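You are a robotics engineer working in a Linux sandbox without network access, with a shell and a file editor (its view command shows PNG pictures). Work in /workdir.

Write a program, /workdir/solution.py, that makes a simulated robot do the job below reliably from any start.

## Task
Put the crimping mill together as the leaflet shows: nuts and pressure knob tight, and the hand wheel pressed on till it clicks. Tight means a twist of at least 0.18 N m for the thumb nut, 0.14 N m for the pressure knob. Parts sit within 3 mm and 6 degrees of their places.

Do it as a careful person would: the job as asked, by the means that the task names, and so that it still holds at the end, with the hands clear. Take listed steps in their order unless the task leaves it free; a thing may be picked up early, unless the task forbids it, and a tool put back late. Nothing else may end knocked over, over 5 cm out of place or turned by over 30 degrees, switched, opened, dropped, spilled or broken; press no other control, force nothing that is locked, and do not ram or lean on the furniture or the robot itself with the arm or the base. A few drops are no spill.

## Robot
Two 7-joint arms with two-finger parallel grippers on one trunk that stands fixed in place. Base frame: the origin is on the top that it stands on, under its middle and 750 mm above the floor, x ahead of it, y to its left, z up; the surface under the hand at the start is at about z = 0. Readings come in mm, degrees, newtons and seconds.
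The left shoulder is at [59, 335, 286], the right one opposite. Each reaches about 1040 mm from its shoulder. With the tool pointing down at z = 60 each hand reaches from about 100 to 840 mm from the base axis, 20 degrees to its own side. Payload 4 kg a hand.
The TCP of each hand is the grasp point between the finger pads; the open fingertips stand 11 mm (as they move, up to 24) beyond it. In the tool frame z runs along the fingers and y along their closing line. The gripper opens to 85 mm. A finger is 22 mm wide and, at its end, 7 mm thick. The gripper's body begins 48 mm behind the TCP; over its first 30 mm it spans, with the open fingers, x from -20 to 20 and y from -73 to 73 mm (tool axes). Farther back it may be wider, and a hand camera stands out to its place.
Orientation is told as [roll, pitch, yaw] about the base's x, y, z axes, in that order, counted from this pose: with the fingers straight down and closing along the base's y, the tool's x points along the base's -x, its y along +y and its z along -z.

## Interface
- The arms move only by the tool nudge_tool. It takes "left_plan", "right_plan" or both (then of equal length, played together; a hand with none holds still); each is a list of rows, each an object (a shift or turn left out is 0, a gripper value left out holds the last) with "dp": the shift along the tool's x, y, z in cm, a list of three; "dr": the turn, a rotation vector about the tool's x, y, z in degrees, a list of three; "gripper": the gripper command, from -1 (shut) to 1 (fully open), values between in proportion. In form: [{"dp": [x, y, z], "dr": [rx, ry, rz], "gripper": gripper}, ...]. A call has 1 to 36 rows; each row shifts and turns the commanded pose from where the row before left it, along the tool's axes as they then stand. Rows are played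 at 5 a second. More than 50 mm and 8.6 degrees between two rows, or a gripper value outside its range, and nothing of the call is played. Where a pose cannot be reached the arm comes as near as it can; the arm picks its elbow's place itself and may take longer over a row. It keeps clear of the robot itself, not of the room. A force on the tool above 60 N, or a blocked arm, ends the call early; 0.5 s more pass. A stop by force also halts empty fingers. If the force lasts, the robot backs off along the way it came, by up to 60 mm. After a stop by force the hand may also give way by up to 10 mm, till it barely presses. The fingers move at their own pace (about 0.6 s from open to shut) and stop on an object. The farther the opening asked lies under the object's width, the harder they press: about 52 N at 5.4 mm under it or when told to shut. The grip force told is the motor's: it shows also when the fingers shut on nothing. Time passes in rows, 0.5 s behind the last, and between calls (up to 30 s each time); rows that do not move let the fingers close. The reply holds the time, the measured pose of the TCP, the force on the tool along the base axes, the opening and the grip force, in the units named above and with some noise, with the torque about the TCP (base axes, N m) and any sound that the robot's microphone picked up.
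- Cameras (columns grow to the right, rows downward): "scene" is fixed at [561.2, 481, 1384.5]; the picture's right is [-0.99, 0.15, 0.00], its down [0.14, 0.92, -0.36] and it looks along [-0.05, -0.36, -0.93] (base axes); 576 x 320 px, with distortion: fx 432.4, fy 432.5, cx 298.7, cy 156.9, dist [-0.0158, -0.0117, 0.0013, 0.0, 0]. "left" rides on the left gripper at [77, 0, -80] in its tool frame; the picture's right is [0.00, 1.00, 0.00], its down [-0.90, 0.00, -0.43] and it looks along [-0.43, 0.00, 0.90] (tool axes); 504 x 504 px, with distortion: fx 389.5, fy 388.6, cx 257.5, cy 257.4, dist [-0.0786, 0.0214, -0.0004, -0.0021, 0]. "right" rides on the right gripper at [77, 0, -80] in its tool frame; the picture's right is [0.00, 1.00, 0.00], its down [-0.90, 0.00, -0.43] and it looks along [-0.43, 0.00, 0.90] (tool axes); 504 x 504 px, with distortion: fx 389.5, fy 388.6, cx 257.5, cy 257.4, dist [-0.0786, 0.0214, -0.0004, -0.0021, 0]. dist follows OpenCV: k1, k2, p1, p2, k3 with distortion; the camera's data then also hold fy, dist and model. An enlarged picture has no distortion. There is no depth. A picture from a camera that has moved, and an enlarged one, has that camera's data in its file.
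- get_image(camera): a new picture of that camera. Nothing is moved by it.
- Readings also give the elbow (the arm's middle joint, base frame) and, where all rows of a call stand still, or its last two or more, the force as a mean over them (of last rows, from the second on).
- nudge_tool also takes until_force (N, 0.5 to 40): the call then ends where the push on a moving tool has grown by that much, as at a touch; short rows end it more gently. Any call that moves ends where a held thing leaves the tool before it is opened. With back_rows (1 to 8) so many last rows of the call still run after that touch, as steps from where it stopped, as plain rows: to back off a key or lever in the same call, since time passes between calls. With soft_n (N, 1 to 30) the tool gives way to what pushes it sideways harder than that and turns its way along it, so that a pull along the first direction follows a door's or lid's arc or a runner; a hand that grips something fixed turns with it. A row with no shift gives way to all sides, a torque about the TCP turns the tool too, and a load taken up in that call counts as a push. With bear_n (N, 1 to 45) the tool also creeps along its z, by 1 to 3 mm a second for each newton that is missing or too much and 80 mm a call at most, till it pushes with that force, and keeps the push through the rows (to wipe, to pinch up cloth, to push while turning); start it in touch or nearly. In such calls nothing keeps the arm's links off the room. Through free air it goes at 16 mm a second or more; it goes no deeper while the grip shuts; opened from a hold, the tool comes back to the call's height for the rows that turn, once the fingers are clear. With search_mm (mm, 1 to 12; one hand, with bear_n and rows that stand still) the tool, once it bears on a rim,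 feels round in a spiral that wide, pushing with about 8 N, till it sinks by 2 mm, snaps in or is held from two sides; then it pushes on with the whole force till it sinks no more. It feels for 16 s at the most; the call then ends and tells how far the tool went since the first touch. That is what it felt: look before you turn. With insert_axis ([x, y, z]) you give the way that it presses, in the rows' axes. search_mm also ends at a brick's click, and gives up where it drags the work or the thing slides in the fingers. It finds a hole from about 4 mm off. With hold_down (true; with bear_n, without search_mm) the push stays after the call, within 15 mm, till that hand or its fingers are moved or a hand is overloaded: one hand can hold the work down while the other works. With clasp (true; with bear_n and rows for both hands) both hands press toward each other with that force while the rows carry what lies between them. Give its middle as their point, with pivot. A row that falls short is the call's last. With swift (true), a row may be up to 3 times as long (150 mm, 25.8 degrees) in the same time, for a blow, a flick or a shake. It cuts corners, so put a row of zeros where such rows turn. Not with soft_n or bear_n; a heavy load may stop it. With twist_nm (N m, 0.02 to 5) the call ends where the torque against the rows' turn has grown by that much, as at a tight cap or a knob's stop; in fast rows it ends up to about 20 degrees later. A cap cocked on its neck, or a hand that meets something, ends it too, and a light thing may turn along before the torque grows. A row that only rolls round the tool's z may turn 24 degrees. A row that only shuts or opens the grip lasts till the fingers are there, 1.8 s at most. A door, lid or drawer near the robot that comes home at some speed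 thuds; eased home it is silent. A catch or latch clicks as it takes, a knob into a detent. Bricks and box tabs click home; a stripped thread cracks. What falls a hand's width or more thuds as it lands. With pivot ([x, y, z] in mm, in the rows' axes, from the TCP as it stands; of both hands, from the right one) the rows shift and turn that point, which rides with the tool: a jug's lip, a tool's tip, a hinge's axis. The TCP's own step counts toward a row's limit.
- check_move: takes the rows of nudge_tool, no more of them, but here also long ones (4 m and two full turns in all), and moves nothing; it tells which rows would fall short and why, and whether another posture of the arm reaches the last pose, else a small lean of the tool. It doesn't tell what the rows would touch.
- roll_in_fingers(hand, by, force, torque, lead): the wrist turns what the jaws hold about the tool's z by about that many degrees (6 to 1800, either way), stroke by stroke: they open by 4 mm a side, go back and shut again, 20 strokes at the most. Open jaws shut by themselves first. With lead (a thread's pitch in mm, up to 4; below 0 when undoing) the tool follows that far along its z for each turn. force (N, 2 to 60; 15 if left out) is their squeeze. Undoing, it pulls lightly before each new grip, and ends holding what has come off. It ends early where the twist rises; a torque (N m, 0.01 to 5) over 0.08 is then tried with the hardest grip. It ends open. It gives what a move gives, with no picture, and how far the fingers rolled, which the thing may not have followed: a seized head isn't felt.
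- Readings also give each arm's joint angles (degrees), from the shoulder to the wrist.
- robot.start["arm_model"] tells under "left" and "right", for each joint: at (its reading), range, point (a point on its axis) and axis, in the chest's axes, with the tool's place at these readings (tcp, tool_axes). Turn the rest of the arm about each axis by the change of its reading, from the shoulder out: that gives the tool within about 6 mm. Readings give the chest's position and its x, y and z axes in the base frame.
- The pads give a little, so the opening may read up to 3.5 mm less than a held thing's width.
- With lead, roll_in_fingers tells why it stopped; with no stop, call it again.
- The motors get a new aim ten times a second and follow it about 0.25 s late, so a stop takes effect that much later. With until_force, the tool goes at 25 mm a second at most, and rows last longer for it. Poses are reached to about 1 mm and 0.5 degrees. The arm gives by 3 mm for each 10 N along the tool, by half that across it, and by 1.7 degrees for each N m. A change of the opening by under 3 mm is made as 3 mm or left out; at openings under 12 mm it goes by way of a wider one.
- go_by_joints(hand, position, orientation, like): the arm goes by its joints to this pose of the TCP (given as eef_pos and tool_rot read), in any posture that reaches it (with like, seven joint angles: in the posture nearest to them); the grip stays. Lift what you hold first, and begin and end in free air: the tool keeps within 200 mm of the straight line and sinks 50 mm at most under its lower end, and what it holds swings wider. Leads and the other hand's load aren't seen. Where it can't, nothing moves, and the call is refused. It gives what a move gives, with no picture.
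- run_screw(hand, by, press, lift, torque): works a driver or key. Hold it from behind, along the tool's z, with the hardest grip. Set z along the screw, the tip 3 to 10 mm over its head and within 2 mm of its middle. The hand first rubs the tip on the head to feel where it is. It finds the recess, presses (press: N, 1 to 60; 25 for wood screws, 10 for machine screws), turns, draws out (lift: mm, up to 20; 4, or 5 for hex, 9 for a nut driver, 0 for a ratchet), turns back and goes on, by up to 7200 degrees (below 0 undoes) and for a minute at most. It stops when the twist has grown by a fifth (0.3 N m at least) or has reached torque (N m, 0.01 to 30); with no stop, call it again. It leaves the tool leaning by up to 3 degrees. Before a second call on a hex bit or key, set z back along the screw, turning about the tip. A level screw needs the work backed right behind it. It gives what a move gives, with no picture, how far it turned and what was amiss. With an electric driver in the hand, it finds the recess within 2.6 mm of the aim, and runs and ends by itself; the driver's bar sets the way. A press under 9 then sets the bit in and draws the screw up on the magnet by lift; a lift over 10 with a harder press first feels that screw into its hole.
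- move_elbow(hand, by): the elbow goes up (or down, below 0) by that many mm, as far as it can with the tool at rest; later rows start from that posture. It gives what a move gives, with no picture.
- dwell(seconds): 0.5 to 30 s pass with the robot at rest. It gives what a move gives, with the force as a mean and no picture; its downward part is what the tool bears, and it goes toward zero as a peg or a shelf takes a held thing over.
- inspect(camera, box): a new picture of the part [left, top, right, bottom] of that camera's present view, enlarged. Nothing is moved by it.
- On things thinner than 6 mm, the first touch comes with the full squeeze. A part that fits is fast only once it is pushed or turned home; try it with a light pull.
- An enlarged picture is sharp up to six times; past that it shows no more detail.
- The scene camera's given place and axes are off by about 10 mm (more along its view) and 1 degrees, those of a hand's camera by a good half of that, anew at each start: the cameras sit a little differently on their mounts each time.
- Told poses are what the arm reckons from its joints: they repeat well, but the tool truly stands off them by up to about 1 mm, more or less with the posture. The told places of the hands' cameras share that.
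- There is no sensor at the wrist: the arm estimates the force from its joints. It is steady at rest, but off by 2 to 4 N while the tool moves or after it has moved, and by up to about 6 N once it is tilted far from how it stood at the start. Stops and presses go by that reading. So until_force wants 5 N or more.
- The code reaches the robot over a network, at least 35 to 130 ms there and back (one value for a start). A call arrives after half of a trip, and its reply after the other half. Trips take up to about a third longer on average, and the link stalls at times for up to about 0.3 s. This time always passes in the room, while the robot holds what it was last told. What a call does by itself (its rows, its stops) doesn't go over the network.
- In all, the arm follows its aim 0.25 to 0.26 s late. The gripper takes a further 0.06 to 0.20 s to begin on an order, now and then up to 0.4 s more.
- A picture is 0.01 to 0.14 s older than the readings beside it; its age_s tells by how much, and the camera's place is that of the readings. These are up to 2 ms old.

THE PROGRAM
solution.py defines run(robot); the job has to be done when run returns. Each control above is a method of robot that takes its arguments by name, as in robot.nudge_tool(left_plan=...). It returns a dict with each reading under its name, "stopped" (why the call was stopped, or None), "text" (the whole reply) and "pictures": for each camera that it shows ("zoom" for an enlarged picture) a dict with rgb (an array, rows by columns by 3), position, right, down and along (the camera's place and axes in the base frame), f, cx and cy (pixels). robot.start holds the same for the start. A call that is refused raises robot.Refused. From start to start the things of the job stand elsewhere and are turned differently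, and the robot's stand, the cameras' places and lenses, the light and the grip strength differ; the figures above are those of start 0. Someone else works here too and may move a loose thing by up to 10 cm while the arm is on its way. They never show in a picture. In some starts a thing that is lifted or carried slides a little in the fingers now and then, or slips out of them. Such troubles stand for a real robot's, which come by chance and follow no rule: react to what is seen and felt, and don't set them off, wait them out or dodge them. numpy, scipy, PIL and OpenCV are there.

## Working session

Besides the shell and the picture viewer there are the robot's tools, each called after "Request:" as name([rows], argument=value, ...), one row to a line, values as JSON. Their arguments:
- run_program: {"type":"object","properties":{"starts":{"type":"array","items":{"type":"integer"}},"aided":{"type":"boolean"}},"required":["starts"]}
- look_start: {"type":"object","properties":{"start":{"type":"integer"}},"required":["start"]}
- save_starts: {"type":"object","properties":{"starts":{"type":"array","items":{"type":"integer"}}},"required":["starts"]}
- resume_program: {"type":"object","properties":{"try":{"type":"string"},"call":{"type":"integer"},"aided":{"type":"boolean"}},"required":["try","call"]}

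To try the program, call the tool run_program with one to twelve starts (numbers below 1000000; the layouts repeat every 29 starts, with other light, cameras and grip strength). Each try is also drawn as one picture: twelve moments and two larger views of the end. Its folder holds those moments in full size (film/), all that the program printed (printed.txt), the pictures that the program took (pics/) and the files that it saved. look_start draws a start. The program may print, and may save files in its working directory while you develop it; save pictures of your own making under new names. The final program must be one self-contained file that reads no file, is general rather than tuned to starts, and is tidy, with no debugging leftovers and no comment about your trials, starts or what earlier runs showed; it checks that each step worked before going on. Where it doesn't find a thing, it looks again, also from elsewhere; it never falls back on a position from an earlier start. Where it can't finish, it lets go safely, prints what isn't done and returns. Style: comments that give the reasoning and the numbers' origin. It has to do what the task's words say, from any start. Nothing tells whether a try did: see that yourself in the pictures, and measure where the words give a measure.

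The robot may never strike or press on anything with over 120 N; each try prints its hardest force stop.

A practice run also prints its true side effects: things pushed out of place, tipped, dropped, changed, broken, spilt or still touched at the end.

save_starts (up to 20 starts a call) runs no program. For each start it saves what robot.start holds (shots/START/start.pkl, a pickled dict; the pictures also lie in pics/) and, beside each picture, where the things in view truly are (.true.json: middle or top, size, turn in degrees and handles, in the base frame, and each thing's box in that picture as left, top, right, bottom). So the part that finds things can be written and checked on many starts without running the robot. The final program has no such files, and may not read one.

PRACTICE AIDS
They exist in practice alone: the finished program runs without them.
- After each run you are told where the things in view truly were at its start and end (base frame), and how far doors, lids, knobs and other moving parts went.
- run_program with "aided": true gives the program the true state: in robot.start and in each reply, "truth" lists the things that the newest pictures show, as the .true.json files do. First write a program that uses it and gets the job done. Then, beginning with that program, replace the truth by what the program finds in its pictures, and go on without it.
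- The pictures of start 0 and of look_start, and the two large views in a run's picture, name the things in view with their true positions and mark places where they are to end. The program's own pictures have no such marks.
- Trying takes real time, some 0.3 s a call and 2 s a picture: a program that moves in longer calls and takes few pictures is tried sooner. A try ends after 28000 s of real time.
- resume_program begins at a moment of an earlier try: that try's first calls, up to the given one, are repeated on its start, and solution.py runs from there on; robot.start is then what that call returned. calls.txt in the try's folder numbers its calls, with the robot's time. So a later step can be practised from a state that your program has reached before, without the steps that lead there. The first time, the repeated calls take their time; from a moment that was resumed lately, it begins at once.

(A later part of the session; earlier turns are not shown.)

```bash
cd /workdir/dev; cat m3_arm.py
```

```text
# ---------------------------------------------------------------- the arms
UPPER_ARM, FOREARM, WRIST = 421.0, 314.4, 309.5     # from the arm model; WRIST is from the wrist's middle to the TCP
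FINGERS_DOWN = turn(EY, 180)
NOMINAL_MOUNT = shift(77, 0, -79.7) @ turn(EZ, 90) @ turn(EX, -25.49)
REST_JOINTS = [-36, 20, 0, 85, 0, 75, 0]    # the same for both arms, which are mirrored
ROW_TURN = 7.8      # degrees; a row may turn 8.6, and the first one also makes up for the arm's lag


class Trouble(Exception):
    """A step did not work; the text tells what was seen or felt."""


class Impasse(Trouble):
    """A trouble that beginning the step afresh would not mend."""


class Link:
    """The robot and its latest readings."""

    def __init__(self, robot):
        self.robot, self.readings, self.clicked = robot, dict(robot.start), False

    def call(self, control, **arguments):
        try:
            reply = getattr(self.robot, control)(**arguments)
        except self.robot.Refused as refusal:
            raise Trouble(f"{control} was refused: {refusal}") from refusal
        self.readings.update(reply)
        self.clicked |= "snap" in (reply.get("heard") or "")
        return reply


@functools.cache
def pointing_down(*tilts):
    """Turns of the tool: straight down or tilted so much to eight sides, and each of these at all headings."""
    leans = [np.eye(4)] + [turn(turn(EZ, way)[:3, 0], tilt) for tilt in tilts for way in range(0, 360, 45)]
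    return np.array([lean @ turn(EZ, yaw) @ FINGERS_DOWN for lean in leans for yaw in range(0, 360, 20)])


def wrist_of(poses):
    return poses[..., :3, 3] - WRIST * poses[..., :3, 2]


def dot(a, b):
    return (a * b).sum(-1)


def tilt_of(poses):
    return np.degrees(np.arccos(np.clip(-poses[..., 2, 2], -1, 1)))


def wrist_roll(poses, forearms):
    """The angle of the last joint: that of the tool's -y from the wrist's bending axis."""
    z, back = poses[..., :3, 2], -poses[..., :3, 1]
    hinge = unit(np.cross(forearms, z))
    return np.degrees(np.arctan2(dot(np.cross(hinge, back), z), dot(hinge, back)))


def beyond(value, easy, most):
    """A cost that is 0 as far as easy, 2 at most, and endless past it."""
    share = (value - easy) / (most - easy)
    return np.where(share > 1, np.inf, 2 * np.maximum(share, 0) ** 2)


class Hand:
    """One arm with its gripper and its camera."""

    def __init__(self, link, side):
        self.link, self.side, self.outward = link, side, 1 if side == "left" else -1
        points = link.readings["arm_model"][side]["point"]
        self.shoulder = np.add(link.readings["chest position"], (*points[0][:2], points[1][2]))
        self.lens = link.readings["pictures"][side]
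        self.mount = np.eye(4)      # by which the camera sits off its told pose
        self.offset = np.zeros(3)   # from the told TCP to the one that follows from the camera's steadier pose
        self.aim = self.pose        # the commanded pose, from which the rows count
        self.leaflet = None         # its pose, once it is known: nothing else stands as high as the upper arm goes
        self.load, self.faces = None, None      # the thing in the fingers, and by which faces they hold it
        self.taken = self.load_pose = None      # its pose in the tool's axes: as it was taken, and as last seen
        # At rest the hand stands 36 degrees to its own side, clear of all that the other one does.
        self.rest = shift(self.shoulder + (360, 265 * self.outward, 80)) @ turn(EZ, 180 + 36 * self.outward) @ FINGERS_DOWN

    def reading(self, name):
        return np.array(self.link.readings[f"{self.side}_{name}"], float)

    @property
    def pose(self):
        pose = shift(self.reading("eef_pos") + self.offset)
        pose[:3, :3] = Rotation.from_euler("xyz", self.reading("tool_rot"), degrees=True).as_matrix()
        return pose @ FINGERS_DOWN

    @property
    def opening(self):
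        return float(self.reading("width"))

    def outline(self):
        """Points all over the hand and what it holds, in the tool's axes."""
        points = hand_shape(round(self.opening)).skin
        return np.vstack([points, carry(self.load_pose, self.load.kind.shape.skin)]) if self.load else points

    # -------- reach
    def forearms(self, wrists):
        """The forearm's direction for each place of the wrist, with the elbow on top."""
        line = wrists - self.shoulder
        length = np.clip(np.linalg.norm(line, axis=-1, keepdims=True), 200, UPPER_ARM + FOREARM - 1)
        ahead = unit(line)
        along = (UPPER_ARM ** 2 - FOREARM ** 2 + length ** 2) / (2 * length)
        return unit((length - along) * ahead - np.sqrt(UPPER_ARM ** 2 - along ** 2) * unit(EZ - ahead[..., 2:] * ahead))

    def headroom(self, wrists):
        """By how much the arm clears the leaflet. It is 100 mm thick near the shoulder, and 120 farther out."""
        if self.leaflet is None:
            return np.full(wrists.shape[:-1], np.inf)
        board, half = LEAFLET.shape.boxes[0]
        shoulder, elbows, wrists = (carry(inverse(self.leaflet @ board), points) for points in (
            self.shoulder, wrists - FOREARM * self.forearms(wrists), wrists))
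        axis = [(shoulder + share * (elbows - shoulder), 50 if share < 0.4 else 60) for share in np.arange(0.15, 1, 0.07)]
        axis += [(elbows + share * (wrists - elbows), 60) for share in np.arange(0, 1, 0.15)]
        return np.min([np.linalg.norm(point - np.clip(point, -half, half), axis=-1) - radius for point, radius in axis], 0)

    def elbow_astray(self):
        wrist = wrist_of(self.pose)
        return np.linalg.norm(wrist - FOREARM * self.forearms(wrist) - self.reading("elbow"))

    def strain(self, poses):
        """What it costs to hold each pose; endless where a joint is at its end or the arm is too near something."""
        wrists = wrist_of(poses)
        forearms, z = self.forearms(wrists), poses[..., :3, 2]
        length = np.linalg.norm(wrists - self.shoulder, axis=-1)
        bend = np.degrees(np.arccos(np.clip(dot(forearms, z), -1, 1)))
        elbow_axis = unit(np.cross(EZ, wrists - self.shoulder))
        twist = np.degrees(np.arccos(np.clip(dot(unit(np.cross(forearms, z)), elbow_axis), -1, 1)))
        across = -np.minimum(self.outward * wrists[..., 1], self.outward * poses[..., 1, 3])
        from_other_arm = np.min([np.linalg.norm((wrists + ahead * z - self.shoulder * (1, -1, 1))[..., :2], axis=-1)
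                                 for ahead in (0, 210)], axis=0)
        # The elbow's range leaves 245 to 735 mm; the wrist bends by 117 degrees and rolls by 175. A straight wrist
        # is kept away from, since the joints before and behind it then spin.
        return (beyond(length, 670, 728) + beyond(-length, -320, -262) + beyond(bend, 95, 112) + beyond(-bend, -30, -12)
                + beyond(twist, 70, 115) + beyond(np.abs(wrist_roll(poses, forearms)), 125, 166)
                + beyond(across, 150, 340) + beyond(-from_other_arm, -240, -150) + beyond(-self.headroom(wrists), -50, -6))

    def can_screw(self, poses):
        """Whether the tool points straight down, with room left in the wrist for a thread's first half turn."""
        return (tilt_of(poses) < 2) & (wrist_roll(poses, self.forearms(wrist_of(poses))) < -10)

    def torque(self, poses, force):
        """What a force on the finger tips asks of the wrist's joints at most, in N m; they give 9."""
        forearms, z = self.forearms(wrist_of(poses)), poses[..., :3, 2]
        moment = np.cross(z, force - 7 * EZ) * (WRIST + finger_tip(0)) / 1000       # the hand's weight acts like 7 N there
        return np.maximum(np.abs(dot(moment, forearms)), np.abs(dot(moment, unit(np.cross(forearms, z)))))

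    def links(self, pose):
        """Points along the forearm and the wrist, with the tool at this pose."""
        wrist = wrist_of(pose)
        return np.vstack([np.linspace(wrist - FOREARM * self.forearms(wrist), wrist, 8),
                          np.linspace(wrist, wrist + 140 * pose[:3, 2], 4)])

    def way_to(self, goal, relief):
        """Poses from here to the goal, over all that stands between; the wrist rolls the way that its stop leaves open."""
        start = self.aim
        share = np.linspace(0, 1, 81)[:, None]
        wrists = wrist_of(start) + share * (wrist_of(goal) - wrist_of(start))
        line = wrists - self.shoulder
        least = min(290, *np.linalg.norm(line[[0, -1]], axis=1))
        flat = np.maximum(np.linalg.norm(line[:, :2], axis=1), np.sqrt(np.maximum(least ** 2 - line[:, 2] ** 2, 0)))
        wrists[:, :2] = self.shoulder[:2] + unit(line[:, :2]) * flat[:, None]
        z = unit(start[:3, 2] + share * (goal[:3, 2] - start[:3, 2]))
        forearms = self.forearms(wrists)
        true_roll = wrist_roll(start, unit(wrist_of(start) - self.reading("elbow")))
        first = true_roll + wrap(wrist_roll(start, forearms[0]) - true_roll)
        rolls = first + share[:, 0] * (wrist_roll(goal, forearms[-1]) - first)
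        poses = np.array([upright(np.cross(axis, forearm), axis, wrist + WRIST * axis) @ turn(EZ, roll)
                          for wrist, axis, forearm, roll in zip(wrists, z, forearms, rolls)])
        # Near its ends the way keeps 12 mm off everything, and between them, where the arm cuts corners, 30 mm.
        outline, tcps = self.outline(), poses[:, :3, 3]
        tight, wide = (np.array([relief.lift(carry(pose, outline), room) + room for pose in poses]) for room in (12, 30))
        from_ends = np.min([np.linalg.norm((tcps - tcps[end])[:, :2], axis=1) for end in (0, -1)], axis=0)
        heights = tcps[:, 2] + np.maximum(tight + (wide - tight) * np.clip(from_ends / 50 - 0.4, 0, 1), 0)
        for _ in range(400):    # pulls the way tight over what it has to clear
            heights[1:-1] = np.maximum(heights[1:-1], (heights[:-2] + heights[2:]) / 2)
        poses[:, 2, 3] = heights
        kept = [poses[0]]
        for pose, following in zip(poses[1:], poses[2:]):
            distance, angle = apart(kept[-1], following)
            if distance > 35 or angle > ROW_TURN:
                kept.append(pose)
        way = [start]
        for pose in (*kept, poses[-1], goal):
            if max(apart(way[-1], pose)) > 0.01:
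                way += steps_between(way[-1], pose, 36)
        return way[1:]

    # -------- motion
    def call(self, control, **arguments):
        """Works a control, and notices at once when the load has gone from the fingers."""
        reply = self.link.call(control, **arguments)
        if self.load and (self.opening < self.faces.width / 2 - 1.5 or "left the tool" in (reply.get("stopped") or "")):
            thing, self.load, self.aim = self.load, None, self.pose
            thing.pose, thing.lost = self.pose @ self.load_pose, True
            raise Trouble(f"the {thing.kind.name} has left the fingers")
        return reply

    def nudge(self, rows, **options):
        return self.call("nudge_tool", **{f"{self.side}_plan": rows}, **options)

    def follow(self, poses, **options):
        """Goes through the poses; returns why the robot stopped, or None."""
        poses = list(poses)
        while poses:
            poses = steps_between(self.aim, poses[0], 40) + poses[1:]   # the arm may have fallen short of the last one
            part, poses = poses[:35], poses[35:]
            twists = [twist_of(inverse(a) @ b) for a, b in zip([self.aim, *part], part)]
            reply = self.nudge([{"dp": (t[:3] / 10).tolist(), "dr": t[3:].tolist()} for t in twists] + [{}], **options)
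            # The joints stick anywhere within half a mm of their aim, so only what lasts of a miss is made up for.
            distance, angle = apart(part[-1], self.pose)
            trusted = distance < 1.5 and angle < 1 and not reply["stopped"]
            self.aim = part[-1] @ small_move(twist_of(inverse(part[-1]) @ self.pose) / 4) if trusted else self.pose
            if reply["stopped"]:
                return reply["stopped"]
        return None

    def glide(self, goal, stride=20.0, **options):
        """Goes straight to the goal in rows of stride mm at most; returns why the robot stopped, or None."""
        return self.follow(steps_between(self.aim, goal, stride), **options)

    def head_for(self, goal, relief):
        """Follows the way to the goal. Where the arm passes low over the leaflet, the elbow is raised every few rows."""
        way = np.reshape(self.way_to(goal, relief), (-1, 4, 4))
        for n, leg in enumerate(np.split(way, np.flatnonzero(self.headroom(wrist_of(way)) < 40)[::5])):
            if n and self.elbow_astray() > 40:
                self.raise_elbow()
            stopped = self.follow(leg)
            if stopped:
                raise Trouble(f"the {self.side} hand was stopped on its way: {stopped}")

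    def travel(self, goal, relief):
        """Goes to the goal through free air."""
        for _ in range(3):
            self.head_for(goal, relief)
            distance, angle = apart(self.pose, goal)
            arrived = distance < 3 and angle < 1.5
            # An elbow that has sunk to the side could touch what the way was planned over.
            if not arrived or self.elbow_astray() > (40 if self.headroom(wrist_of(goal)) < 60 else 120):
                self.raise_elbow()
            if arrived:
                return
        raise Trouble(f"the {self.side} hand stays {distance:.0f} mm and {angle:.0f} degrees short of its goal")

    def go_home(self, relief):
        """Goes to rest, and there into the posture that strain() reckons with: the shoulder faces the hand."""
        self.head_for(self.rest, relief)
        short = apart(self.pose, self.rest)[0] > 10
        if short:       # a joint is at its end, so the tool gets there unturned, up first, before it swings round
            self.glide(shift(0, 0, max(0, self.rest[2, 3] - self.aim[2, 3])) @ self.aim, 35)
            self.glide(shift((self.rest - self.aim)[:3, 3]) @ self.aim, 35)
        if short or np.abs(self.reading("joint angles") - REST_JOINTS).max() > 60:
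            self.link.call("go_by_joints", hand=self.side, position=self.rest[:3, 3].tolist(),
                           orientation=[0, 0, heading(-self.rest[:3, 0])], like=REST_JOINTS)
        self.raise_elbow()

    def push(self, step):
        """Moves the aim by a step (base axes) even though the tool can't follow, and reads the force at rest."""
        return self.nudge([{"dp": (step @ self.aim[:3, :3] / 10).tolist()}, {}, {}])

    def ease(self, way):
        """Takes back what the arm has been strained by, till less than 3 N push the tool this way."""
        for _ in range(8):
            force = self.reading("wrist_force") @ way
            if force < 3:
                break
            self.push(0.6 * force * way)    # arm and pads together give by 0.6 to 1 mm for each N
        self.aim = self.pose

    def raise_elbow(self):
        self.call("move_elbow", hand=self.side, by=300)
        self.aim = self.pose

    def open_to(self, opening):
        self.nudge([{"gripper": float(np.clip(opening / 42.5 - 1, -1, 1))}])

    # -------- sight
    def look(self, point=None, field=None):
        """A picture of all that the camera sees, or enlarged on a field (mm) round a point."""
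        size = np.array(self.lens["rgb"].shape[1::-1])
        middle, half = size / 2, size / 2
        if point is not None:
            local = carry(inverse(self.pose @ NOMINAL_MOUNT @ self.mount), point)
            slope = local[:2] / max(local[2], 1)
            bent = 1 + self.lens["dist"][0] * min(slope @ slope, 1)
            half = np.clip(self.lens["f"] * field / 2 / max(local[2], 1), size / 12, size / 2)
            middle = np.clip((self.lens["cx"], self.lens["cy"]) + self.lens["f"] * slope * bent, half, size - half)
        return self.picture(np.r_[middle - half, middle + half])

    def panorama(self):
        """All that the camera sees at twice the sharpness, joined from four enlarged quarters."""
        size = np.array(self.lens["rgb"].shape[1::-1])
        tiles = [self.picture(np.r_[corner, corner + 0.54 * size]) for corner in 0.46 * size * np.array(list(np.ndindex(2, 2)))]
        focal, whole = 2 * self.lens["f"], tuple(2 * size + 40)
        centre, total, weights = np.array(whole) / 2, 0.0, 1e-6
        for tile in tiles:
            scale = focal / tile.focal
            move = np.c_[scale * np.eye(2), centre - scale * tile.centre]
            fade = np.outer(*(np.minimum(np.arange(n), np.arange(n)[::-1]) for n in tile.size[::-1])).astype(np.float32)
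            weight = cv2.warpAffine(fade, move, whole)[..., None] + 1e-3 * cv2.warpAffine(
                np.ones_like(fade), move, whole, borderValue=1e-2)[..., None]
            total += weight * cv2.warpAffine(tile.rgb, move, whole, borderMode=cv2.BORDER_REPLICATE)
            weights += weight
        view = View(np.rint(total / weights).astype(np.uint8), focal, centre, tiles[0].camera, tiles[0].blockers)
        view.told = tiles[0].told
        return view

    def picture(self, box):
        picture = self.call("inspect", camera=self.side, box=[int(round(v)) for v in box])["pictures"]["zoom"]
        told = upright(picture["down"], picture["along"], picture["position"])
        tool = told @ inverse(NOMINAL_MOUNT)
        change = tool[:3, 3] - self.pose[:3, 3]
        self.offset, self.aim = self.offset + change, shift(change) @ self.aim
        view = View(picture["rgb"], picture["f"], (picture["cx"], picture["cy"]), told @ self.mount,
                    [(hand_shape(round(self.opening), False), tool)])
        view.told, view.tool = told, tool
        return view


def steps_between(start, goal, stride):
    twist = twist_of(inverse(start) @ goal)
    count = int(np.ceil(max(np.linalg.norm(twist[:3]) / stride, np.linalg.norm(twist[3:]) / ROW_TURN, 1e-6)))
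    return [start @ small_move(twist * (n + 1) / count) for n in range(count)]
```

```bash
cd /workdir/dev; cat m5_find.py; ls /workdir/runs/035_start152/pics | head -12; cat dv.py
```

```text
# ---------------------------------------------------------------- searching pictures
def between(value, low, high, slack):
    """1 from low to high, falling to 0 within the slack."""
    return np.clip(1 + np.minimum(value - low, high - value) / slack, 0, 1)


def likeness(view, rgb, colour):
    """How well pixels of a view fit a colour, 0 to 1."""
    hue, chroma, light = cv2.split(cv2.cvtColor(rgb.astype(np.float32) / view.white, cv2.COLOR_RGB2HSV))
    hues, chromas, lights = COLOURS[colour]
    fits = between(chroma, *chromas, 0.1) * between(light, *lights, 0.12)
    return fits * between(wrap(hue - np.mean(hues)), -np.ptp(hues) / 2, np.ptp(hues) / 2, 8) if hues else fits


# Hue in degrees, saturation and brightness, as measured in pictures that were scaled to make the table white.
COLOURS = {"crimson": ((332, 350), (0.33, 0.9), (0.2, 2)), "red": ((357, 372), (0.4, 1), (0.3, 2)),
           "brass": ((36, 56), (0.5, 1), (0.15, 2)), "teal": ((175, 195), (0.18, 0.5), (0.4, 2)),
           "blue": ((200, 225), (0.3, 1), (0.1, 2)), "black": (None, (0, 0.3), (0, 0.48)),
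           "pale": (None, (0, 0.08), (0.72, 2)), "steel": (None, (0, 0.12), (0.4, 2)),
           "cream": (None, (0, 0.17), (0.68, 2)), "grey": ((200, 260), (0.04, 0.15), (0.55, 0.88))}
DIRECTIONS = 12   # into so many directions the edges are sorted


class Chart:
    """A view redrawn on a level plane: a layer of edges for each direction, and one for each of some colours."""

    def __init__(self, view, centre, half, height, cell, colours, uncovered):
        self.eye, self.height, self.cell = view.camera[:3, 3], height, cell
        self.corner, size = np.array(centre[:2]) - half, int(2 * half / cell) + 1
        x, y = self.corner[:, None, None] + cell * np.mgrid[:size, :size]
        pixels = view.project(np.dstack([x, y, np.full(x.shape, height)])).astype(np.float32)
        coarse = cell * view.scale_at((*centre[:2], height))
        level = int(np.clip(np.log2(coarse * 1.1), 0, 3))
        flat = cv2.remap(view.level(level), pixels, None, cv2.INTER_LINEAR, borderMode=cv2.BORDER_REPLICATE)
        along_x, along_y = (cv2.Sobel(flat, -1, *order, scale=1 / 8) for order in ((0, 1), (1, 0)))
        doubled = ((along_x + 1j * along_y) ** 2).sum(2)
        strength, across = np.sqrt(np.abs(doubled)).astype(np.float32), np.angle(doubled) / 2
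        step = np.dstack([np.sin(across), np.cos(across)]).astype(np.float32)
        grid = np.dstack(np.mgrid[:size, :size][::-1]).astype(np.float32)
        crest = np.all([strength >= 0.9 * cv2.remap(strength, grid + side * step, None, cv2.INTER_LINEAR) for side in SIDES], 0)
        inside = ((pixels > 2) & (pixels < view.size - 2)).all(2)
        sure = np.sqrt(np.clip((strength - FAINT) / (PLAIN - FAINT), 0, 1)) * crest * inside
        layers = []
        for direction in np.arange(DIRECTIONS) * np.pi / DIRECTIONS:
            edges = (sure * np.maximum(np.cos(2 * (across - direction)), 0) ** 3).astype(np.float32)
            layers.append(np.maximum(edges, 0.7 * cv2.dilate(edges, np.ones((3, 3)))))
        rgb = cv2.remap(view.rgb, pixels, None, cv2.INTER_LINEAR)
        free = inside * cv2.remap(uncovered, pixels, None, cv2.INTER_NEAREST)
        self.layer_of = {colour: DIRECTIONS + n for n, colour in enumerate(colours)}
        self.layers = (255 * np.array(layers + [likeness(view, rgb, colour) * free for colour in colours])).astype(np.uint8)

    def cells(self, points):
        """Where points of the room show on the chart, in cells."""
        on_plane = self.eye + (points - self.eye) * (self.height - self.eye[2]) / (points[:, 2:] - self.eye[2])
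        return (on_plane[:, :2] - self.corner) / self.cell

    def tinted_near(self, place, cells):
        low, high = (np.clip((place - self.corner) / self.cell + side * cells, 0, None).astype(int) for side in SIDES)
        return (self.layers[DIRECTIONS:, low[0]:high[0], low[1]:high[1]] > 128).sum((1, 2)).min() > 20

    def scores(self, kind, pose, reach):
        """How well a thing matches at each shift of up to reach cells from the pose."""
        eye = carry(inverse(pose), self.eye)
        points, tangents, _ = kind.shape.sketch(eye)
        cells = self.cells(carry(pose, points))
        along = self.cells(carry(pose, points + tangents)) - cells
        directions = np.rint(np.arctan2(along[:, 0], -along[:, 1]) * DIRECTIONS / np.pi).astype(int) % DIRECTIONS
        windows = np.lib.stride_tricks.sliding_window_view(self.layers, (2 * reach + 1,) * 2, axis=(1, 2))

        def mean(layers, cells):
            x, y = np.clip(np.rint(cells).astype(int) - reach, 0, windows.shape[1] - 1).T
            return windows[layers, x, y].sum(0, np.uint16) / (255 * len(cells))

        tints = [mean(self.layer_of[colour], self.cells(carry(pose, patch))) for colour, patch in kind.patches(eye)]
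        return mean(directions, cells) * np.prod(0.2 + 0.8 * np.array(tints), axis=0) ** (1 / len(tints))


def search(view, kind, rests, centre, reach, count=1, allowed=None, others=(), fineness=40):
    """The best poses of a thing whose middle lies within reach mm of the centre: [(score, pose)].

    rests are the ways that it may lie, as poses over the origin; each is tried at all headings.
    """
    if not rests:
        return []
    cell = max(1.0, kind.radius / fineness)
    height = np.mean([carry(rest, kind.middle)[2] for rest in rests])
    uncovered = view.uncovered(others, min(carry(rest, kind.shape.skin)[:, 2].min() for rest in rests))
    colours = {kind.colour, *["black"] * any(kind.black)}
    chart = Chart(view, centre, reach + 1.8 * kind.radius + 10, height, cell, colours, uncovered)
    # A template holds only as far as the parallax of the thing's height stays within a cell or two.
    span = min(reach, 2 * cell * (chart.eye[2] - height) / max(height, 15))
    steps = np.linspace(-1, 1, 2 * int(np.ceil(reach / span)) + 1)[1::2] * reach
    span = int(np.ceil(reach / len(steps) / cell))
    found = []
    for x, y in itertools.product(centre[0] + steps, centre[1] + steps):
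        if not chart.tinted_near((x, y), span + kind.radius / cell):
            continue
        for rest in rests:
            period = kind.period(rest)
            for yaw in np.linspace(0, period, max(1, int(np.radians(period) * kind.radius / (2.5 * cell))), endpoint=False):
                pose = shift(x, y, 0) @ turn(EZ, yaw) @ rest
                if allowed and not allowed(pose):
                    continue
                scores = chart.scores(kind, pose, span)
                best = np.unravel_index(scores.argmax(), scores.shape)
                found.append((scores[best], shift(*(np.array(best) - span) * cell, 0) @ pose))
    kept = []
    for score, pose in sorted(found, key=lambda entry: -entry[0]):
        if all(kind.unlike(pose, other) for _, other in kept):
            kept.append((score, pose))
            if len(kept) == count:
                break
    return kept


def recognise(views, kind, rests, centre, reach, spread, allowed=None, others=()):
    """The best Fit of a large thing near the centre, from the two likeliest poses in the first view."""
    return max((settle(kind.shape, pose, views, max(3, kind.radius / 20), spread, others)
                for _, pose in search(views[0], kind, rests, centre, reach, 2, allowed, others)),
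               key=lambda fit: fit.support, default=Fit(shift(*centre[:2], 0)))


def merit(fit, kind, views, others, whole=True):
    """How surely a fit shows this kind of thing, 0 to 1: by its edges, its colours, and whether it is in view as a whole."""
    tints, in_view = {}, []
    for view in views:
        for colour, patch in kind.patches(carry(inverse(fit.pose), view.camera[:3, 3])):
            points = carry(fit.pose, patch)
            seen = view.shows(points, others)
            in_view += list(seen)
            if seen.any():
                x, y = view.project(points[seen]).astype(int).T
                tints.setdefault(colour, []).extend(likeness(view, view.rgb[y, x][None], colour)[0])
    tint = min((np.mean(shares) for shares in tints.values()), default=0)
    return fit.support * min(1.0, 0.4 + tint) * min(1.0, 0.4 + np.mean(in_view) + (not whole))


def read_part(views, kind, place, floor, others, known=()):
    """How a part lies that shows within 8 mm of the place, on a floor of this height: (merit, pose).

    known are further poses that it may have.
    """
    resting = [shift(0, 0, floor) @ rest for rest in kind.rests] + kind.stored
    # A small part may lie tipped on a tray's rim, by up to 30 degrees.
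    tipped = [kind.laid(turn(turn(EZ, way)[:3, 0], 24) @ rest, max(floor, 4)) for rest in kind.rests
              for way in range(0, 360, 45) if kind.radius < 25]
    starts = []
    for view in views:
        likely = search(view, kind, resting, place, 8, 3, None, others)
        likely += search(view, kind, resting[:1], place, 8, 1, None, others)
        starts += [(start, (4, 4, 0.7, 0.7, 0.7, 6), 1.0) for _, start in likely]
        likely = likely[:2] + search(view, kind, tipped, place, 8, 3, None, others)
        starts += [(start, (4, 4, 4, 6, 6, 6), 0.95) for _, start in likely]
    starts += [(start, (4, 4, 4, 6, 6, 6), 0.95) for start in known]

    def reading(start, spread, odds, matcher=fit_edges):
        prior = information_about(inverse(start) @ shift(carry(start, kind.middle)), spread)
        fit = matcher(kind.shape, start, views, max(3, kind.radius / 20), prior, others)
        # An underside has fewer edges to miss, so it needs better support to be believed; so does what reaches into the floor.
        odds *= 1 if kind.tilt(fit.pose) < 37 else 0.92
        odds *= np.interp(floor - carry(fit.pose, kind.shape.skin)[:, 2].min(), (2.5, 5), (1, 0.8))
        return merit(fit, kind, views, others) * odds, fit.pose

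    if not starts:
        return 0.0, None
    best = max(starts, key=lambda entry: reading(*entry)[0])
    return max(reading(*best), reading(*best, settle), key=lambda entry: entry[0])


def likely_places(views, kind, rests, centre, reach, others):
    """Up to three places within reach mm of the centre where the views seem to show such a part."""
    found = []
    for view in views:
        starts = []
        for _, pose in search(view, kind, rests, centre, reach, 40, None, others):
            if len(starts) < 6 and all(np.linalg.norm(pose[:3, 3] - other[:3, 3]) > 15 for other in starts):
                starts.append(pose)
        fits = [fit_edges(kind.shape, start, views, max(3, kind.radius / 20), (4, 4, 4, 6, 6, 6), others) for start in starts]
        found += [(merit(fit, kind, views, others), carry(fit.pose, kind.middle)) for fit in fits]
    places = []
    for _, middle in sorted(found, key=lambda entry: -entry[0]):
        if len(places) < 3 and all(np.linalg.norm(middle - place) > 10 for place in places):
            places.append(middle)
    return places


def read_tumbled(views, kind, centre, reach, others):
    """How a part lies that has fallen within reach mm of the centre, and may lean on anything there: (merit, pose)."""
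    ways, rough, fits = [shift(0, 0, BASE_TOP) @ way for way in kind.attitudes], max(4, kind.radius / 9), []

    def loose(start):
        return information_about(inverse(start) @ shift(carry(start, kind.middle)), (8, 8, 8, 10, 10, 10))

    for view in views:
        for _, pose in search(view, kind, ways, centre, reach, 40, None, others, fineness=20):
            # One view leaves open how far off it is, so it is tried at several heights along the sight.
            sight = view.camera[:3, 3] - carry(pose, kind.middle)
            for start in (shift(sight * height / sight[2]) @ pose for height in (-14, -4, 6, 19, 33)):
                fit = fit_edges(kind.shape, start, views, rough, loose(start), others)
                fits.append((merit(fit, kind, views, others), fit.pose))
    best = [settle(kind.shape, pose, views, rough, loose(pose), others) for _, pose in sorted(fits, key=lambda fit: -fit[0])[:4]]
    return max(((merit(fit, kind, views, others), fit.pose) for fit in best), key=lambda entry: entry[0], default=(0.0, None))


def marks_in(views):
    """The places in the room of the marks that both views show."""
    found = [cv2.SIFT_create(contrastThreshold=0.02).detectAndCompute(cv2.cvtColor(view.rgb, cv2.COLOR_RGB2GRAY), None)
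             for view in views]
    pairs = cv2.BFMatcher(crossCheck=True).match(found[0][1], found[1][1]) if all(len(marks) for marks, _ in found) else []
    if not pairs:
        return np.zeros((0, 3))
    a = unit(views[0].ray([found[0][0][pair.queryIdx].pt for pair in pairs]))
    b = unit(views[1].ray([found[1][0][pair.trainIdx].pt for pair in pairs]))
    base, square = views[1].camera[:3, 3] - views[0].camera[:3, 3], np.cross(a, b)
    points = views[0].camera[:3, 3] + a * (dot(np.cross(base, b), square) / (dot(square, square) + 1e-9))[:, None]
    return points[np.abs(unit(square) @ base) < 3]


def leaflet_in(views):
    """The leaflet's pose from the printed marks that lie in a plane of its lean, or None if they are too few."""
    points = marks_in(views)
    points = points[(points[:, 2] > 8) & (points[:, 2] < TALLEST)]
    most, best = 25, None
    for yaw in range(360):
        local = carry(turn(EZ, -yaw), points)
        foot = local[:, 1] - local[:, 2] / np.tan(np.radians(LEAFLET_LEAN))
        agree = np.abs(foot - foot[:, None]) < 4
        if agree.sum(1).max(initial=0) > most:
            on = agree[agree.sum(1).argmax()]
            most, best = on.sum(), turn(EZ, yaw) @ shift(np.percentile(local[on, 0], (1, 99)).mean(), foot[on].mean(), 0)
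    return best


000_left.json
000_left.png
000_right.json
000_right.png
000_scene.json
000_scene.png
009_scene.json
009_scene.png
013_zoom.json
013_zoom.png
016_zoom.json
016_zoom.png
import pickle,sys,glob,time
import numpy as np, cv2
from sheet import sheet
np.set_printoptions(precision=2,suppress=True,linewidth=170)
def load(*names):
    for n in names:
        exec(compile(open(f'/workdir/dev/{n}.py').read(),n+'.py','exec'),globals())
def cam_of(p):
    C=np.eye(4); M=np.array([p['right'],p['down'],p['along']]).T
    U,_,V=np.linalg.svd(M); C[:3,:3]=U@V; C[:3,3]=p['position']; return C
def overlay(view,items,scale=1,others=()):
    im=cv2.resize(view.rgb,None,fx=scale,fy=scale,interpolation=cv2.INTER_CUBIC) if scale!=1 else view.rgb.copy()
    im=np.ascontiguousarray(im)
    for k,(sh,T) in enumerate(items):
        pts,_=view.edges_of(sh,T,others)
        for u in view.project(carry(T,pts)):
            u=(u+.5)*scale-.5
            cv2.circle(im,(int(round(u[0]*16)),int(round(u[1]*16))),14,[(0,255,0),(0,80,255),(255,255,0),(255,0,255)][k%4],-1,cv2.LINE_AA,4)
    return im
import json
def zv(f):
    j=json.load(open(f[:-4]+'.json')); rgb=np.ascontiguousarray(cv2.imread(f)[:,:,::-1])
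    told=upright(j['down'],j['along'],j['position'])
    return View(rgb,j['f'],(j['cx'],j['cy']),told,[(hand_shape(85,False),told@inverse(NOMINAL_MOUNT))])
def sv(S,k):
    d=S['views'][k]
    return View(cv2.imdecode(d['rgb'],1),d['f'],d['c'],d['camera'],[(hand_shape(85,False),d['told']@inverse(NOMINAL_MOUNT))] if k!='scene' else [])
load(*[f[:-3] for f in sorted(glob.glob('m[0-8]_*.py'))])
def run_state(run, call=None):
    fs=sorted(glob.glob(f'/workdir/runs/{run}/state_*.pkl'),key=lambda f:int(f.split('_')[-1][:-4]))
    return pickle.load(open(fs[0] if call is None else f'/workdir/runs/{run}/state_{call}.pkl','rb'))
def run_view(run, call, mount=None, opening=85):
    f=glob.glob(f'/workdir/runs/{run}/pics/{call:03d}_zoom.png')[0]; v=zv(f); v.told=v.camera.copy(); v.tool=v.told@inverse(NOMINAL_MOUNT)
    v.blockers=[(hand_shape(round(opening),False),v.tool)]
    if mount is not None: v.camera=v.told@mount
    return v
def pano(run, first, mount):
    h=Hand.__new__(Hand); h.lens={'rgb':np.zeros((504,504,3)),'f':389.5}; it=iter(range(first,first+4))
    h.picture=lambda box: run_view(run,next(it),mount)
    return h.panorama()
KINDS = {k.name: k for k in (*PARTS, FRAME, ROLLER_TRAY, YOKE_TRAY, BARE_TRAY, LEAFLET)}
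def job_from(run, call):
    st=run_state(run,call)
    class R: pass
    r=R(); r.start=dict(st["readings"], pictures={s: h[2] for s, h in zip(("left", "right"), st["hands"])})
    job=Job(r)
    def th(n,p,s,d,l=False):
        t=Thing(KINDS[n],p); t.seat,t.set_down,t.lost=s,d,l; return t
    job.frame, job.leaflet = th(*st["frame"]), th(*st["leaflet"])
    job.trays, job.parts = [th(*t) for t in st["trays"]], [th(*t) for t in st["parts"]]
    for h,(m,o,_) in zip(job.hands,st["hands"]): h.mount,h.offset=m,o; h.aim=h.pose; h.leaflet=job.leaflet.pose
    return job
def place(h,P):
    h.link.readings[f'{h.side}_eef_pos']=P[:3,3]-h.offset; h.link.readings[f'{h.side}_tool_rot']=Rotation.from_matrix((P@inverse(FINGERS_DOWN))[:3,:3]).as_euler('xyz',degrees=True); h.aim=h.pose
def told(p,r):
    P=shift(p); P[:3,:3]=Rotation.from_euler('xyz',r,degrees=True).as_matrix(); return P@FINGERS_DOWN
def pics_before(run, call):
    """numbers of the zoom pictures, in the order taken, with my call numbers"""
    zs=sorted(int(f.split('/')[-1].split('_')[0]) for f in glob.glob(f'/workdir/runs/{run}/pics/*_zoom.png'))
    calls=[int(l.split()[0]) for l in open(f'/workdir/runs/{run}/calls.txt') if 'inspect' in l]
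    return dict(zip(calls,zs))
def graded(view,shape,pose,others=(),scale=2,crop=None):
    pts,n=view.edges_of(shape,pose,others); px=view.project(carry(pose,pts)); pl,st=view.steps_across(px,n,3)
    al=max(1.2,.2*view.scale_at(pose[:3,3])); ag=(np.sqrt(np.clip((st-FAINT)/(PLAIN-FAINT),0,1))*(np.abs(pl)<al)).max(1)
    im=cv2.resize(view.rgb,None,fx=scale,fy=scale,interpolation=cv2.INTER_CUBIC)
    for u,a in zip(px,ag):
        u=(u+.5)*scale-.5; cv2.circle(im,(int(u[0]*16),int(u[1]*16)),20,(0,255,0) if a>.5 else (255,0,0),-1,cv2.LINE_AA,4)
    return im
```

View /workdir/runs/035_start152/pics/009_scene.png

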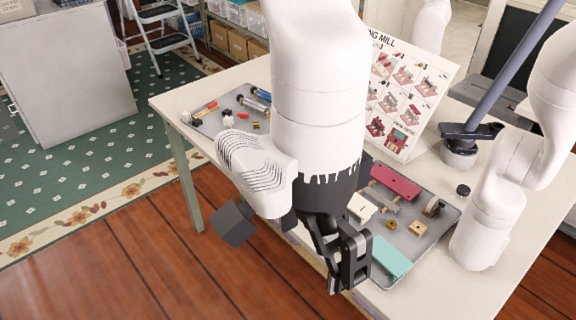

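View /workdir/runs/035_start152/pics/000_scene.png

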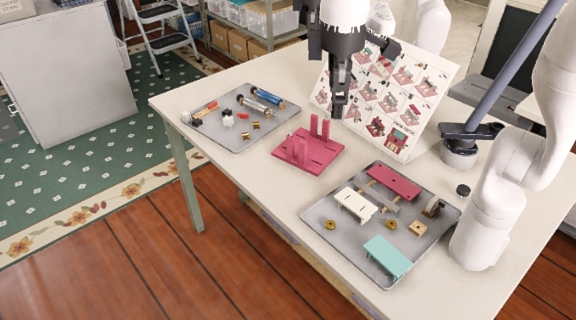

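```bash
cd /workdir/runs; for d in 03[2-5]_start*; do echo -n "$d: "; grep -m3 -E 'recognise (frame|mill)' $d/log.txt | awk '{printf "%s %s | ", $2, $3}'; grep -m1 -E '^   frame ' $d/log.txt | cut -c1-40; done; ls /workdir/shots/7 /workdir/shots/7/pics; cat /workdir/dev/x_log.py
```

```text
032_start120: frame 0.89 |    frame True sup 0.89 n 943 moved [ 0.0
032_start121: frame 0.85 |    frame True sup 0.85 n 704 moved [-0.0
032_start122: frame 0.85 |    frame True sup 0.85 n 720 moved [-0.0
032_start124: frame 0.84 |    frame True sup 0.84 n 892 moved [ 0.0
032_start125: frame 0.82 |    frame True sup 0.82 n 704 moved [-0.0
032_start127: frame 0.90 |    frame True sup 0.91 n 872 moved [ 0.0
032_start128: frame 0.88 |    frame True sup 0.88 n 894 moved [ 0. 
032_start129: frame 0.90 |    frame True sup 0.90 n 695 moved [-0.0
032_start130: frame 0.89 |    frame True sup 0.82 n 893 moved [ 0.0
032_start133: frame 0.88 |    frame True sup 0.88 n 906 moved [-0.0
032_start134: frame 0.89 |    frame True sup 0.87 n 828 moved [-0.1
032_start136: frame 0.88 |    frame True sup 0.86 n 693 moved [ 0.0
033_start125:    frame True sup 0.99 n 34 moved [ 0.04
034_start156: frame 0.85 |    frame True sup 0.87 n 680 moved [-0.0
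034_start157: frame 0.86 | mill 0.83 |    frame True sup 0.84 n 798 moved [ 0.1
034_start158: frame 0.57 |    frame True sup 0.89 n 686 moved [ 2.4
034_start163: frame 0.84 |    frame True sup 0.82 n 698 moved [ 0.0
034_start165: frame 0.84 |    frame True sup 0.84 n 710 moved [ 0.0
034_start166: frame 0.76 |    frame True sup 0.76 n 848 moved [-0.0
034_start168: frame 0.86 |    frame True sup 0.84 n 725 moved [-0.0
034_start169: frame 0.85 |    frame True sup 0.86 n 686 moved [-0.1
035_start148: frame 0.86 |    frame True sup 0.86 n 806 moved [ 0.0
035_start152: frame 0.33 | frame 0.44 | frame 0.43 |    frame False sup 0.40 n 755 moved [ 0.
035_start162: frame 0.84 |    frame True sup 0.86 n 715 moved [ 0. 
035_start170: frame 0.91 |    frame True sup 0.91 n 894 moved [-0.0
035_start171: frame 0.85 |    frame True sup 0.84 n 682 moved [ 0.0
035_start172: frame 0.85 |    frame True sup 0.84 n 700 moved [ 0.0
035_start173: frame 0.86 |    frame True sup 0.86 n 723 moved [ 0.0
035_start194: frame 0.80 |    frame True sup 0.82 n 722 moved [-0.0
/workdir/shots/7:
pics
start.pkl

/workdir/shots/7/pics:
000_left.json
000_left.png
000_left.true.json
000_right.json
000_right.png
000_right.true.json
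000_scene.json
000_scene.png
000_scene.true.json


# ---- development only: logging, overlays, state
import pickle, time, os, traceback, glob
np.set_printoptions(precision=2, suppress=True, linewidth=200)
_LOG = open("log.txt", "w")
_N = {"call": 0, "pic": 0, "t0": time.time()}
_print = print
def log(*a, **k):
    _print(*a, file=_LOG, **k); _LOG.flush()
def print(*a, **k):
    log("!!", *a, **k); _print(f"[{_N['call']}]", *(str(x)[:170] for x in a), **k)
_call = Link.call
def _logged(self, control, **a):
    t = time.time()
    r = _call(self, control, **a)
    _N["call"] += 1
    if control not in ("inspect", "get_image"):
        side = a.get("hand") or ("left" if "left_plan" in a else "right")
        rows = a.get(side + "_plan", [])
        opts = {k: v for k, v in a.items() if not k.endswith("_plan") and k != "hand"}
        extra = [l[:150] for l in r["text"].split("\n") if not l.startswith(("left_", "right_", "chest", "time_s", "left joints", "right joints", "stops so far"))]
        if any("leant" in l or "limit" in l or "heard" in l or "blocked" in l for l in extra): log(f"   NOTE #{_N['call']} {side} F={r.get(side+'_wrist_force')}", extra)
        log(f"      #{_N['call']} t={r.get('time_s')} real={time.time()-t:.1f} {control[:6]} {side[0]} n={len(rows)} {opts or ''} p={r.get(side+'_eef_pos')} r={r.get(side+'_tool_rot')} F={r.get(side+'_wrist_force')} M={r.get(side+'_moment')} w={r.get(side+'_width')} g={r.get(side+'_grip_force')} {extra or ''}" + (f" j={[round(v) for v in r[side+'_joint angles']]}" if len(rows) > 9 else ""))
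    return r
Link.call = _logged
def snap(tag, views, items, others=()):
    ims = []
    for v in views[-4:]:
        im = np.ascontiguousarray(v.rgb.copy())
        for shape, pose in items:
            if pose is not None:
                for u in v.project(carry(pose, v.edges_of(shape, pose, [o for o in others if o[0] is not shape])[0])):
                    cv2.circle(im, (int(u[0] * 16), int(u[1] * 16)), 12, (0, 255, 0), -1, cv2.LINE_AA, 4)
        ims.append(im)
    h = max(i.shape[0] for i in ims)
    cv2.imwrite(f"s{_N['call']:04d}_{tag.replace(' ', '')}.jpg", np.hstack([np.pad(i, ((0, h - i.shape[0]), (0, 0), (0, 0))) for i in ims])[:, :, ::-1], [1, 82])
_FITS = []
_fit = fit_edges
def fit_edges(*a, **k):
    f = _fit(*a, **k); _FITS.append(f); del _FITS[:-60]
    return f
def spy(owner, name, after, before=None):
    inner = owner[name] if isinstance(owner, dict) else getattr(owner, name)
    def outer(*a, **k):
        memo = before(*a, **k) if before else None
        r = inner(*a, **k)
        after(r, memo, *a, **k)
        return r
    owner.__setitem__(name, outer) if isinstance(owner, dict) else setattr(owner, name, outer)
def fresh(value=None):
    _FITS.clear(); return value
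def _read(r, memo, views, kind, place, floor, others, known=()):
    if r[1] is not None:
        log(f"   read {kind.name} merit {r[0]:.2f} at {carry(r[1], kind.middle).round(1)} tilt {kind.tilt(r[1]):.0f}" + (f" moved {twist_of(inverse(known[0]) @ r[1])}" if known else ""))
    if known: snap("exam" + kind.name, views, [(kind.shape, r[1])], others)
spy(globals(), "read_part", _read)
spy(globals(), "leaflet_in", lambda r, m, views: (log("   leaflet", None if r is None else twist_of(r)), snap("leaf", views, [(LEAFLET.shape, r)])))
spy(globals(), "recognise", lambda r, m, views, kind, *a, **k: log(f"   recognise {kind.name} {r.support:.2f} {r.pose[:3, 3]}") if len(a[0]) == 1 else None)
spy(Job, "find_leaflet", lambda r, m, job, hand: log("   leaflet fit", twist_of(job.leaflet.pose), max(f.support for f in _FITS[-7:])))
spy(Job, "calibrate", lambda r, m, job, hand, *a: log("   mount", hand.side, twist_of(hand.mount), "frame", twist_of(job.frame.pose)))
spy(Job, "list_contents", lambda r, m, job, tray, views: snap("tray", views, [(t.kind.shape, t.pose) for t in job.standing()]))
spy(Job, "turn_down", lambda r, m, job, hand, seat: log("   turned", r, twist_of(inverse(job.frame.pose @ seat) @ hand.pose @ hand.load_pose)))
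spy(globals(), "read_tumbled", lambda r, m, views, kind, c, reach, others: (log(f"   tumbled {kind.name} merit {r[0]:.2f}", None if r[1] is None else (carry(r[1], kind.middle).round(1), round(kind.tilt(r[1])))), snap("tumbled", views, [(kind.shape, r[1])], others)))
spy(Job, "seek", lambda r, m, job, kind: log("   sought", kind.name))
spy(Job, "choose_front", lambda r, m, job: log("   front", heading(job.frame.pose[:3, 0])))
def _sf(r, before, job, views):
    f = max(_FITS[::-1], key=lambda f: (f.pose is job.frame.pose, f.support))
    log(f"   frame {r} sup {f.support:.2f} n {f.count} moved {twist_of(inverse(before) @ f.pose)}")
    if f.support < 0.65: snap("frame", views, [(FRAME.shape, f.pose)], job.around(job.frame))
spy(Job, "sight_frame", _sf, lambda job, views: fresh(job.frame.pose))
def _sl(r, before, job, hand):
    log(f"   load firm {_FITS[0].support:.2f} n {_FITS[0].count} slid {max(f.support for f in _FITS[1:]):.2f} {'SLID' if r[2] else ''} moved {twist_of(r[1].pose @ inverse(before))}")
    snap("load", r[0], [(hand.load.kind.shape, r[0][0].tool @ r[1].pose)])
spy(Job, "match_load", _sl, lambda job, hand: fresh(hand.load_pose))
_merit = merit
def merit(fit, kind, views, others, whole=True):
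    m = _merit(fit, kind, views, others, whole)
    if not whole: _SEAT.append((round(float(m), 2), fit.count, round(float(fit.pose[2, 3]), 1))); _SEAT_VIEWS[:] = [views, others]
    return m
_SEAT, _SEAT_VIEWS = [], []
_ss = Job.sight_seat
def sight_seat(job, hand, thing, seat, allowed=SEATED):
    _SEAT.clear()
    try: return _ss(job, hand, thing, seat, allowed)
    finally:
        log(f"   seat {thing.kind.name} off {twist_of(inverse(job.frame.pose @ seat) @ thing.pose)} {len(_SEAT)} {sorted(_SEAT[-int((thing.kind.entry+4)/3+1+2*(thing.kind.round_about==0)+4*(not thing.kind.thread)+23*(thing.kind is WHEEL)):], reverse=True)[:3]}")
        if _SEAT: snap("seat" + thing.kind.name, _SEAT_VIEWS[0], [(thing.kind.shape, thing.pose)], _SEAT_VIEWS[1])
Job.sight_seat = sight_seat
spy(Job, "drag_free", lambda r, m, job, t: log(f"   dragged {t.kind.name} from {m} to {t.middle} lost {t.lost}"), lambda job, t: t.middle)
spy(Job, "examine", lambda p, m, job, t, old: p and log(f"   plan {t.kind.name} {'PARK ' + str(round(t.kind.tilt(p.target))) + str(p.target[:3, 3]) if p.seat is None else ''} {p.hand.side} cost {p.cost:.1f} drop {p.drop:.1f} tilt {tilt_of(t.pose @ p.grip):.0f} lean {tilt_of(p.target @ p.grip):.0f} hold {p.faces.hold(p.grip):.2f} w {p.faces.width}"))
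spy(Job, "insert", lambda r, m, job, hand, seat: log("   inserted", twist_of(inverse(job.frame.pose @ seat) @ hand.pose @ hand.load_pose)))
KINDS = {k.name: k for k in (*PARTS, FRAME, ROLLER_TRAY, YOKE_TRAY, BARE_TRAY, LEAFLET)}
def save_state(job, kind):
    th = lambda t: (t.kind.name, t.pose, t.seat, t.set_down, t.lost)
    st = dict(frame=th(job.frame), leaflet=th(job.leaflet), trays=[th(t) for t in job.trays], parts=[th(t) for t in job.parts],
              hands=[(h.mount, h.offset, dict(h.lens, rgb=np.zeros(h.lens["rgb"].shape, bool))) for h in job.hands], arm_model=job.link.readings["arm_model"], readings={k: v for k, v in job.link.readings.items() if k != "pictures"})
    pickle.dump(st, open(f"state_{_N['call']}.pkl", "wb"))
    log(f"== {kind.name} at call {_N['call']} t {job.link.readings['time_s']} real {time.time()-_N['t0']:.0f} cpu {time.process_time():.0f}")
spy(Job, "fit", lambda *a: None, save_state)
def load_state(robot, path):
    st = pickle.load(open(path, "rb"))
    _N["call"] = int(path.split("_")[-1][:-4])
    class R:
        def __getattr__(s, n): return getattr(robot, n)
    r = R(); r.start = dict(st["readings"], pictures={s: h[2] for s, h in zip(("left", "right"), st["hands"])})
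    job = Job(r)
    def th(n, p, s, d, l=False):
        t = Thing(KINDS[n], p); t.seat, t.set_down, t.lost = s, d, l; return t
    job.frame, job.leaflet = th(*st["frame"]), th(*st["leaflet"])
    job.trays, job.parts = [th(*t) for t in st["trays"]], [th(*t) for t in st["parts"]]
    for h, (m, o, _) in zip(job.hands, st["hands"]): h.mount, h.offset = m, o; h.aim = h.pose; h.leaflet = job.leaflet.pose
    return job
def guarded(job, steps):
    for step in steps:
        try: step()
        except Trouble as trouble: print("Stopped:", trouble)
        except Exception:
            log(traceback.format_exc()); _print(traceback.format_exc()[-500:])
    print("missing", [kind.name for kind in PARTS for _ in job.free_seats(kind)], job.link.readings["time_s"], round(time.time() - _N["t0"]))
def go_on(job, kinds=PARTS):
    for kind in kinds:
        while job.free_seats(kind): job.persist(job.fit, kind)
spy(Job, "press_on", lambda r, m, job, t: log("   pressed"))
def _pp(r, m, job, frame, wheel, relief):
    loc = inverse(frame) @ r[2]
    if job.cranks: log(f"   press plan {r[1].side} cost {r[0]:.1f} lean {np.degrees(np.arcsin(-loc[0,2])):.0f} aside {np.degrees(np.arctan2(loc[1,2],-loc[2,2])):.0f} tq {r[1].torque(r[2], 40 * frame[:3, 0]):.1f} crank {(inverse(frame) @ wheel)[:3, 2]} way {frame[:3, 0]} tcp {r[2][:3, 3]}")
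spy(Job, "pressing_plan", _pp)
```

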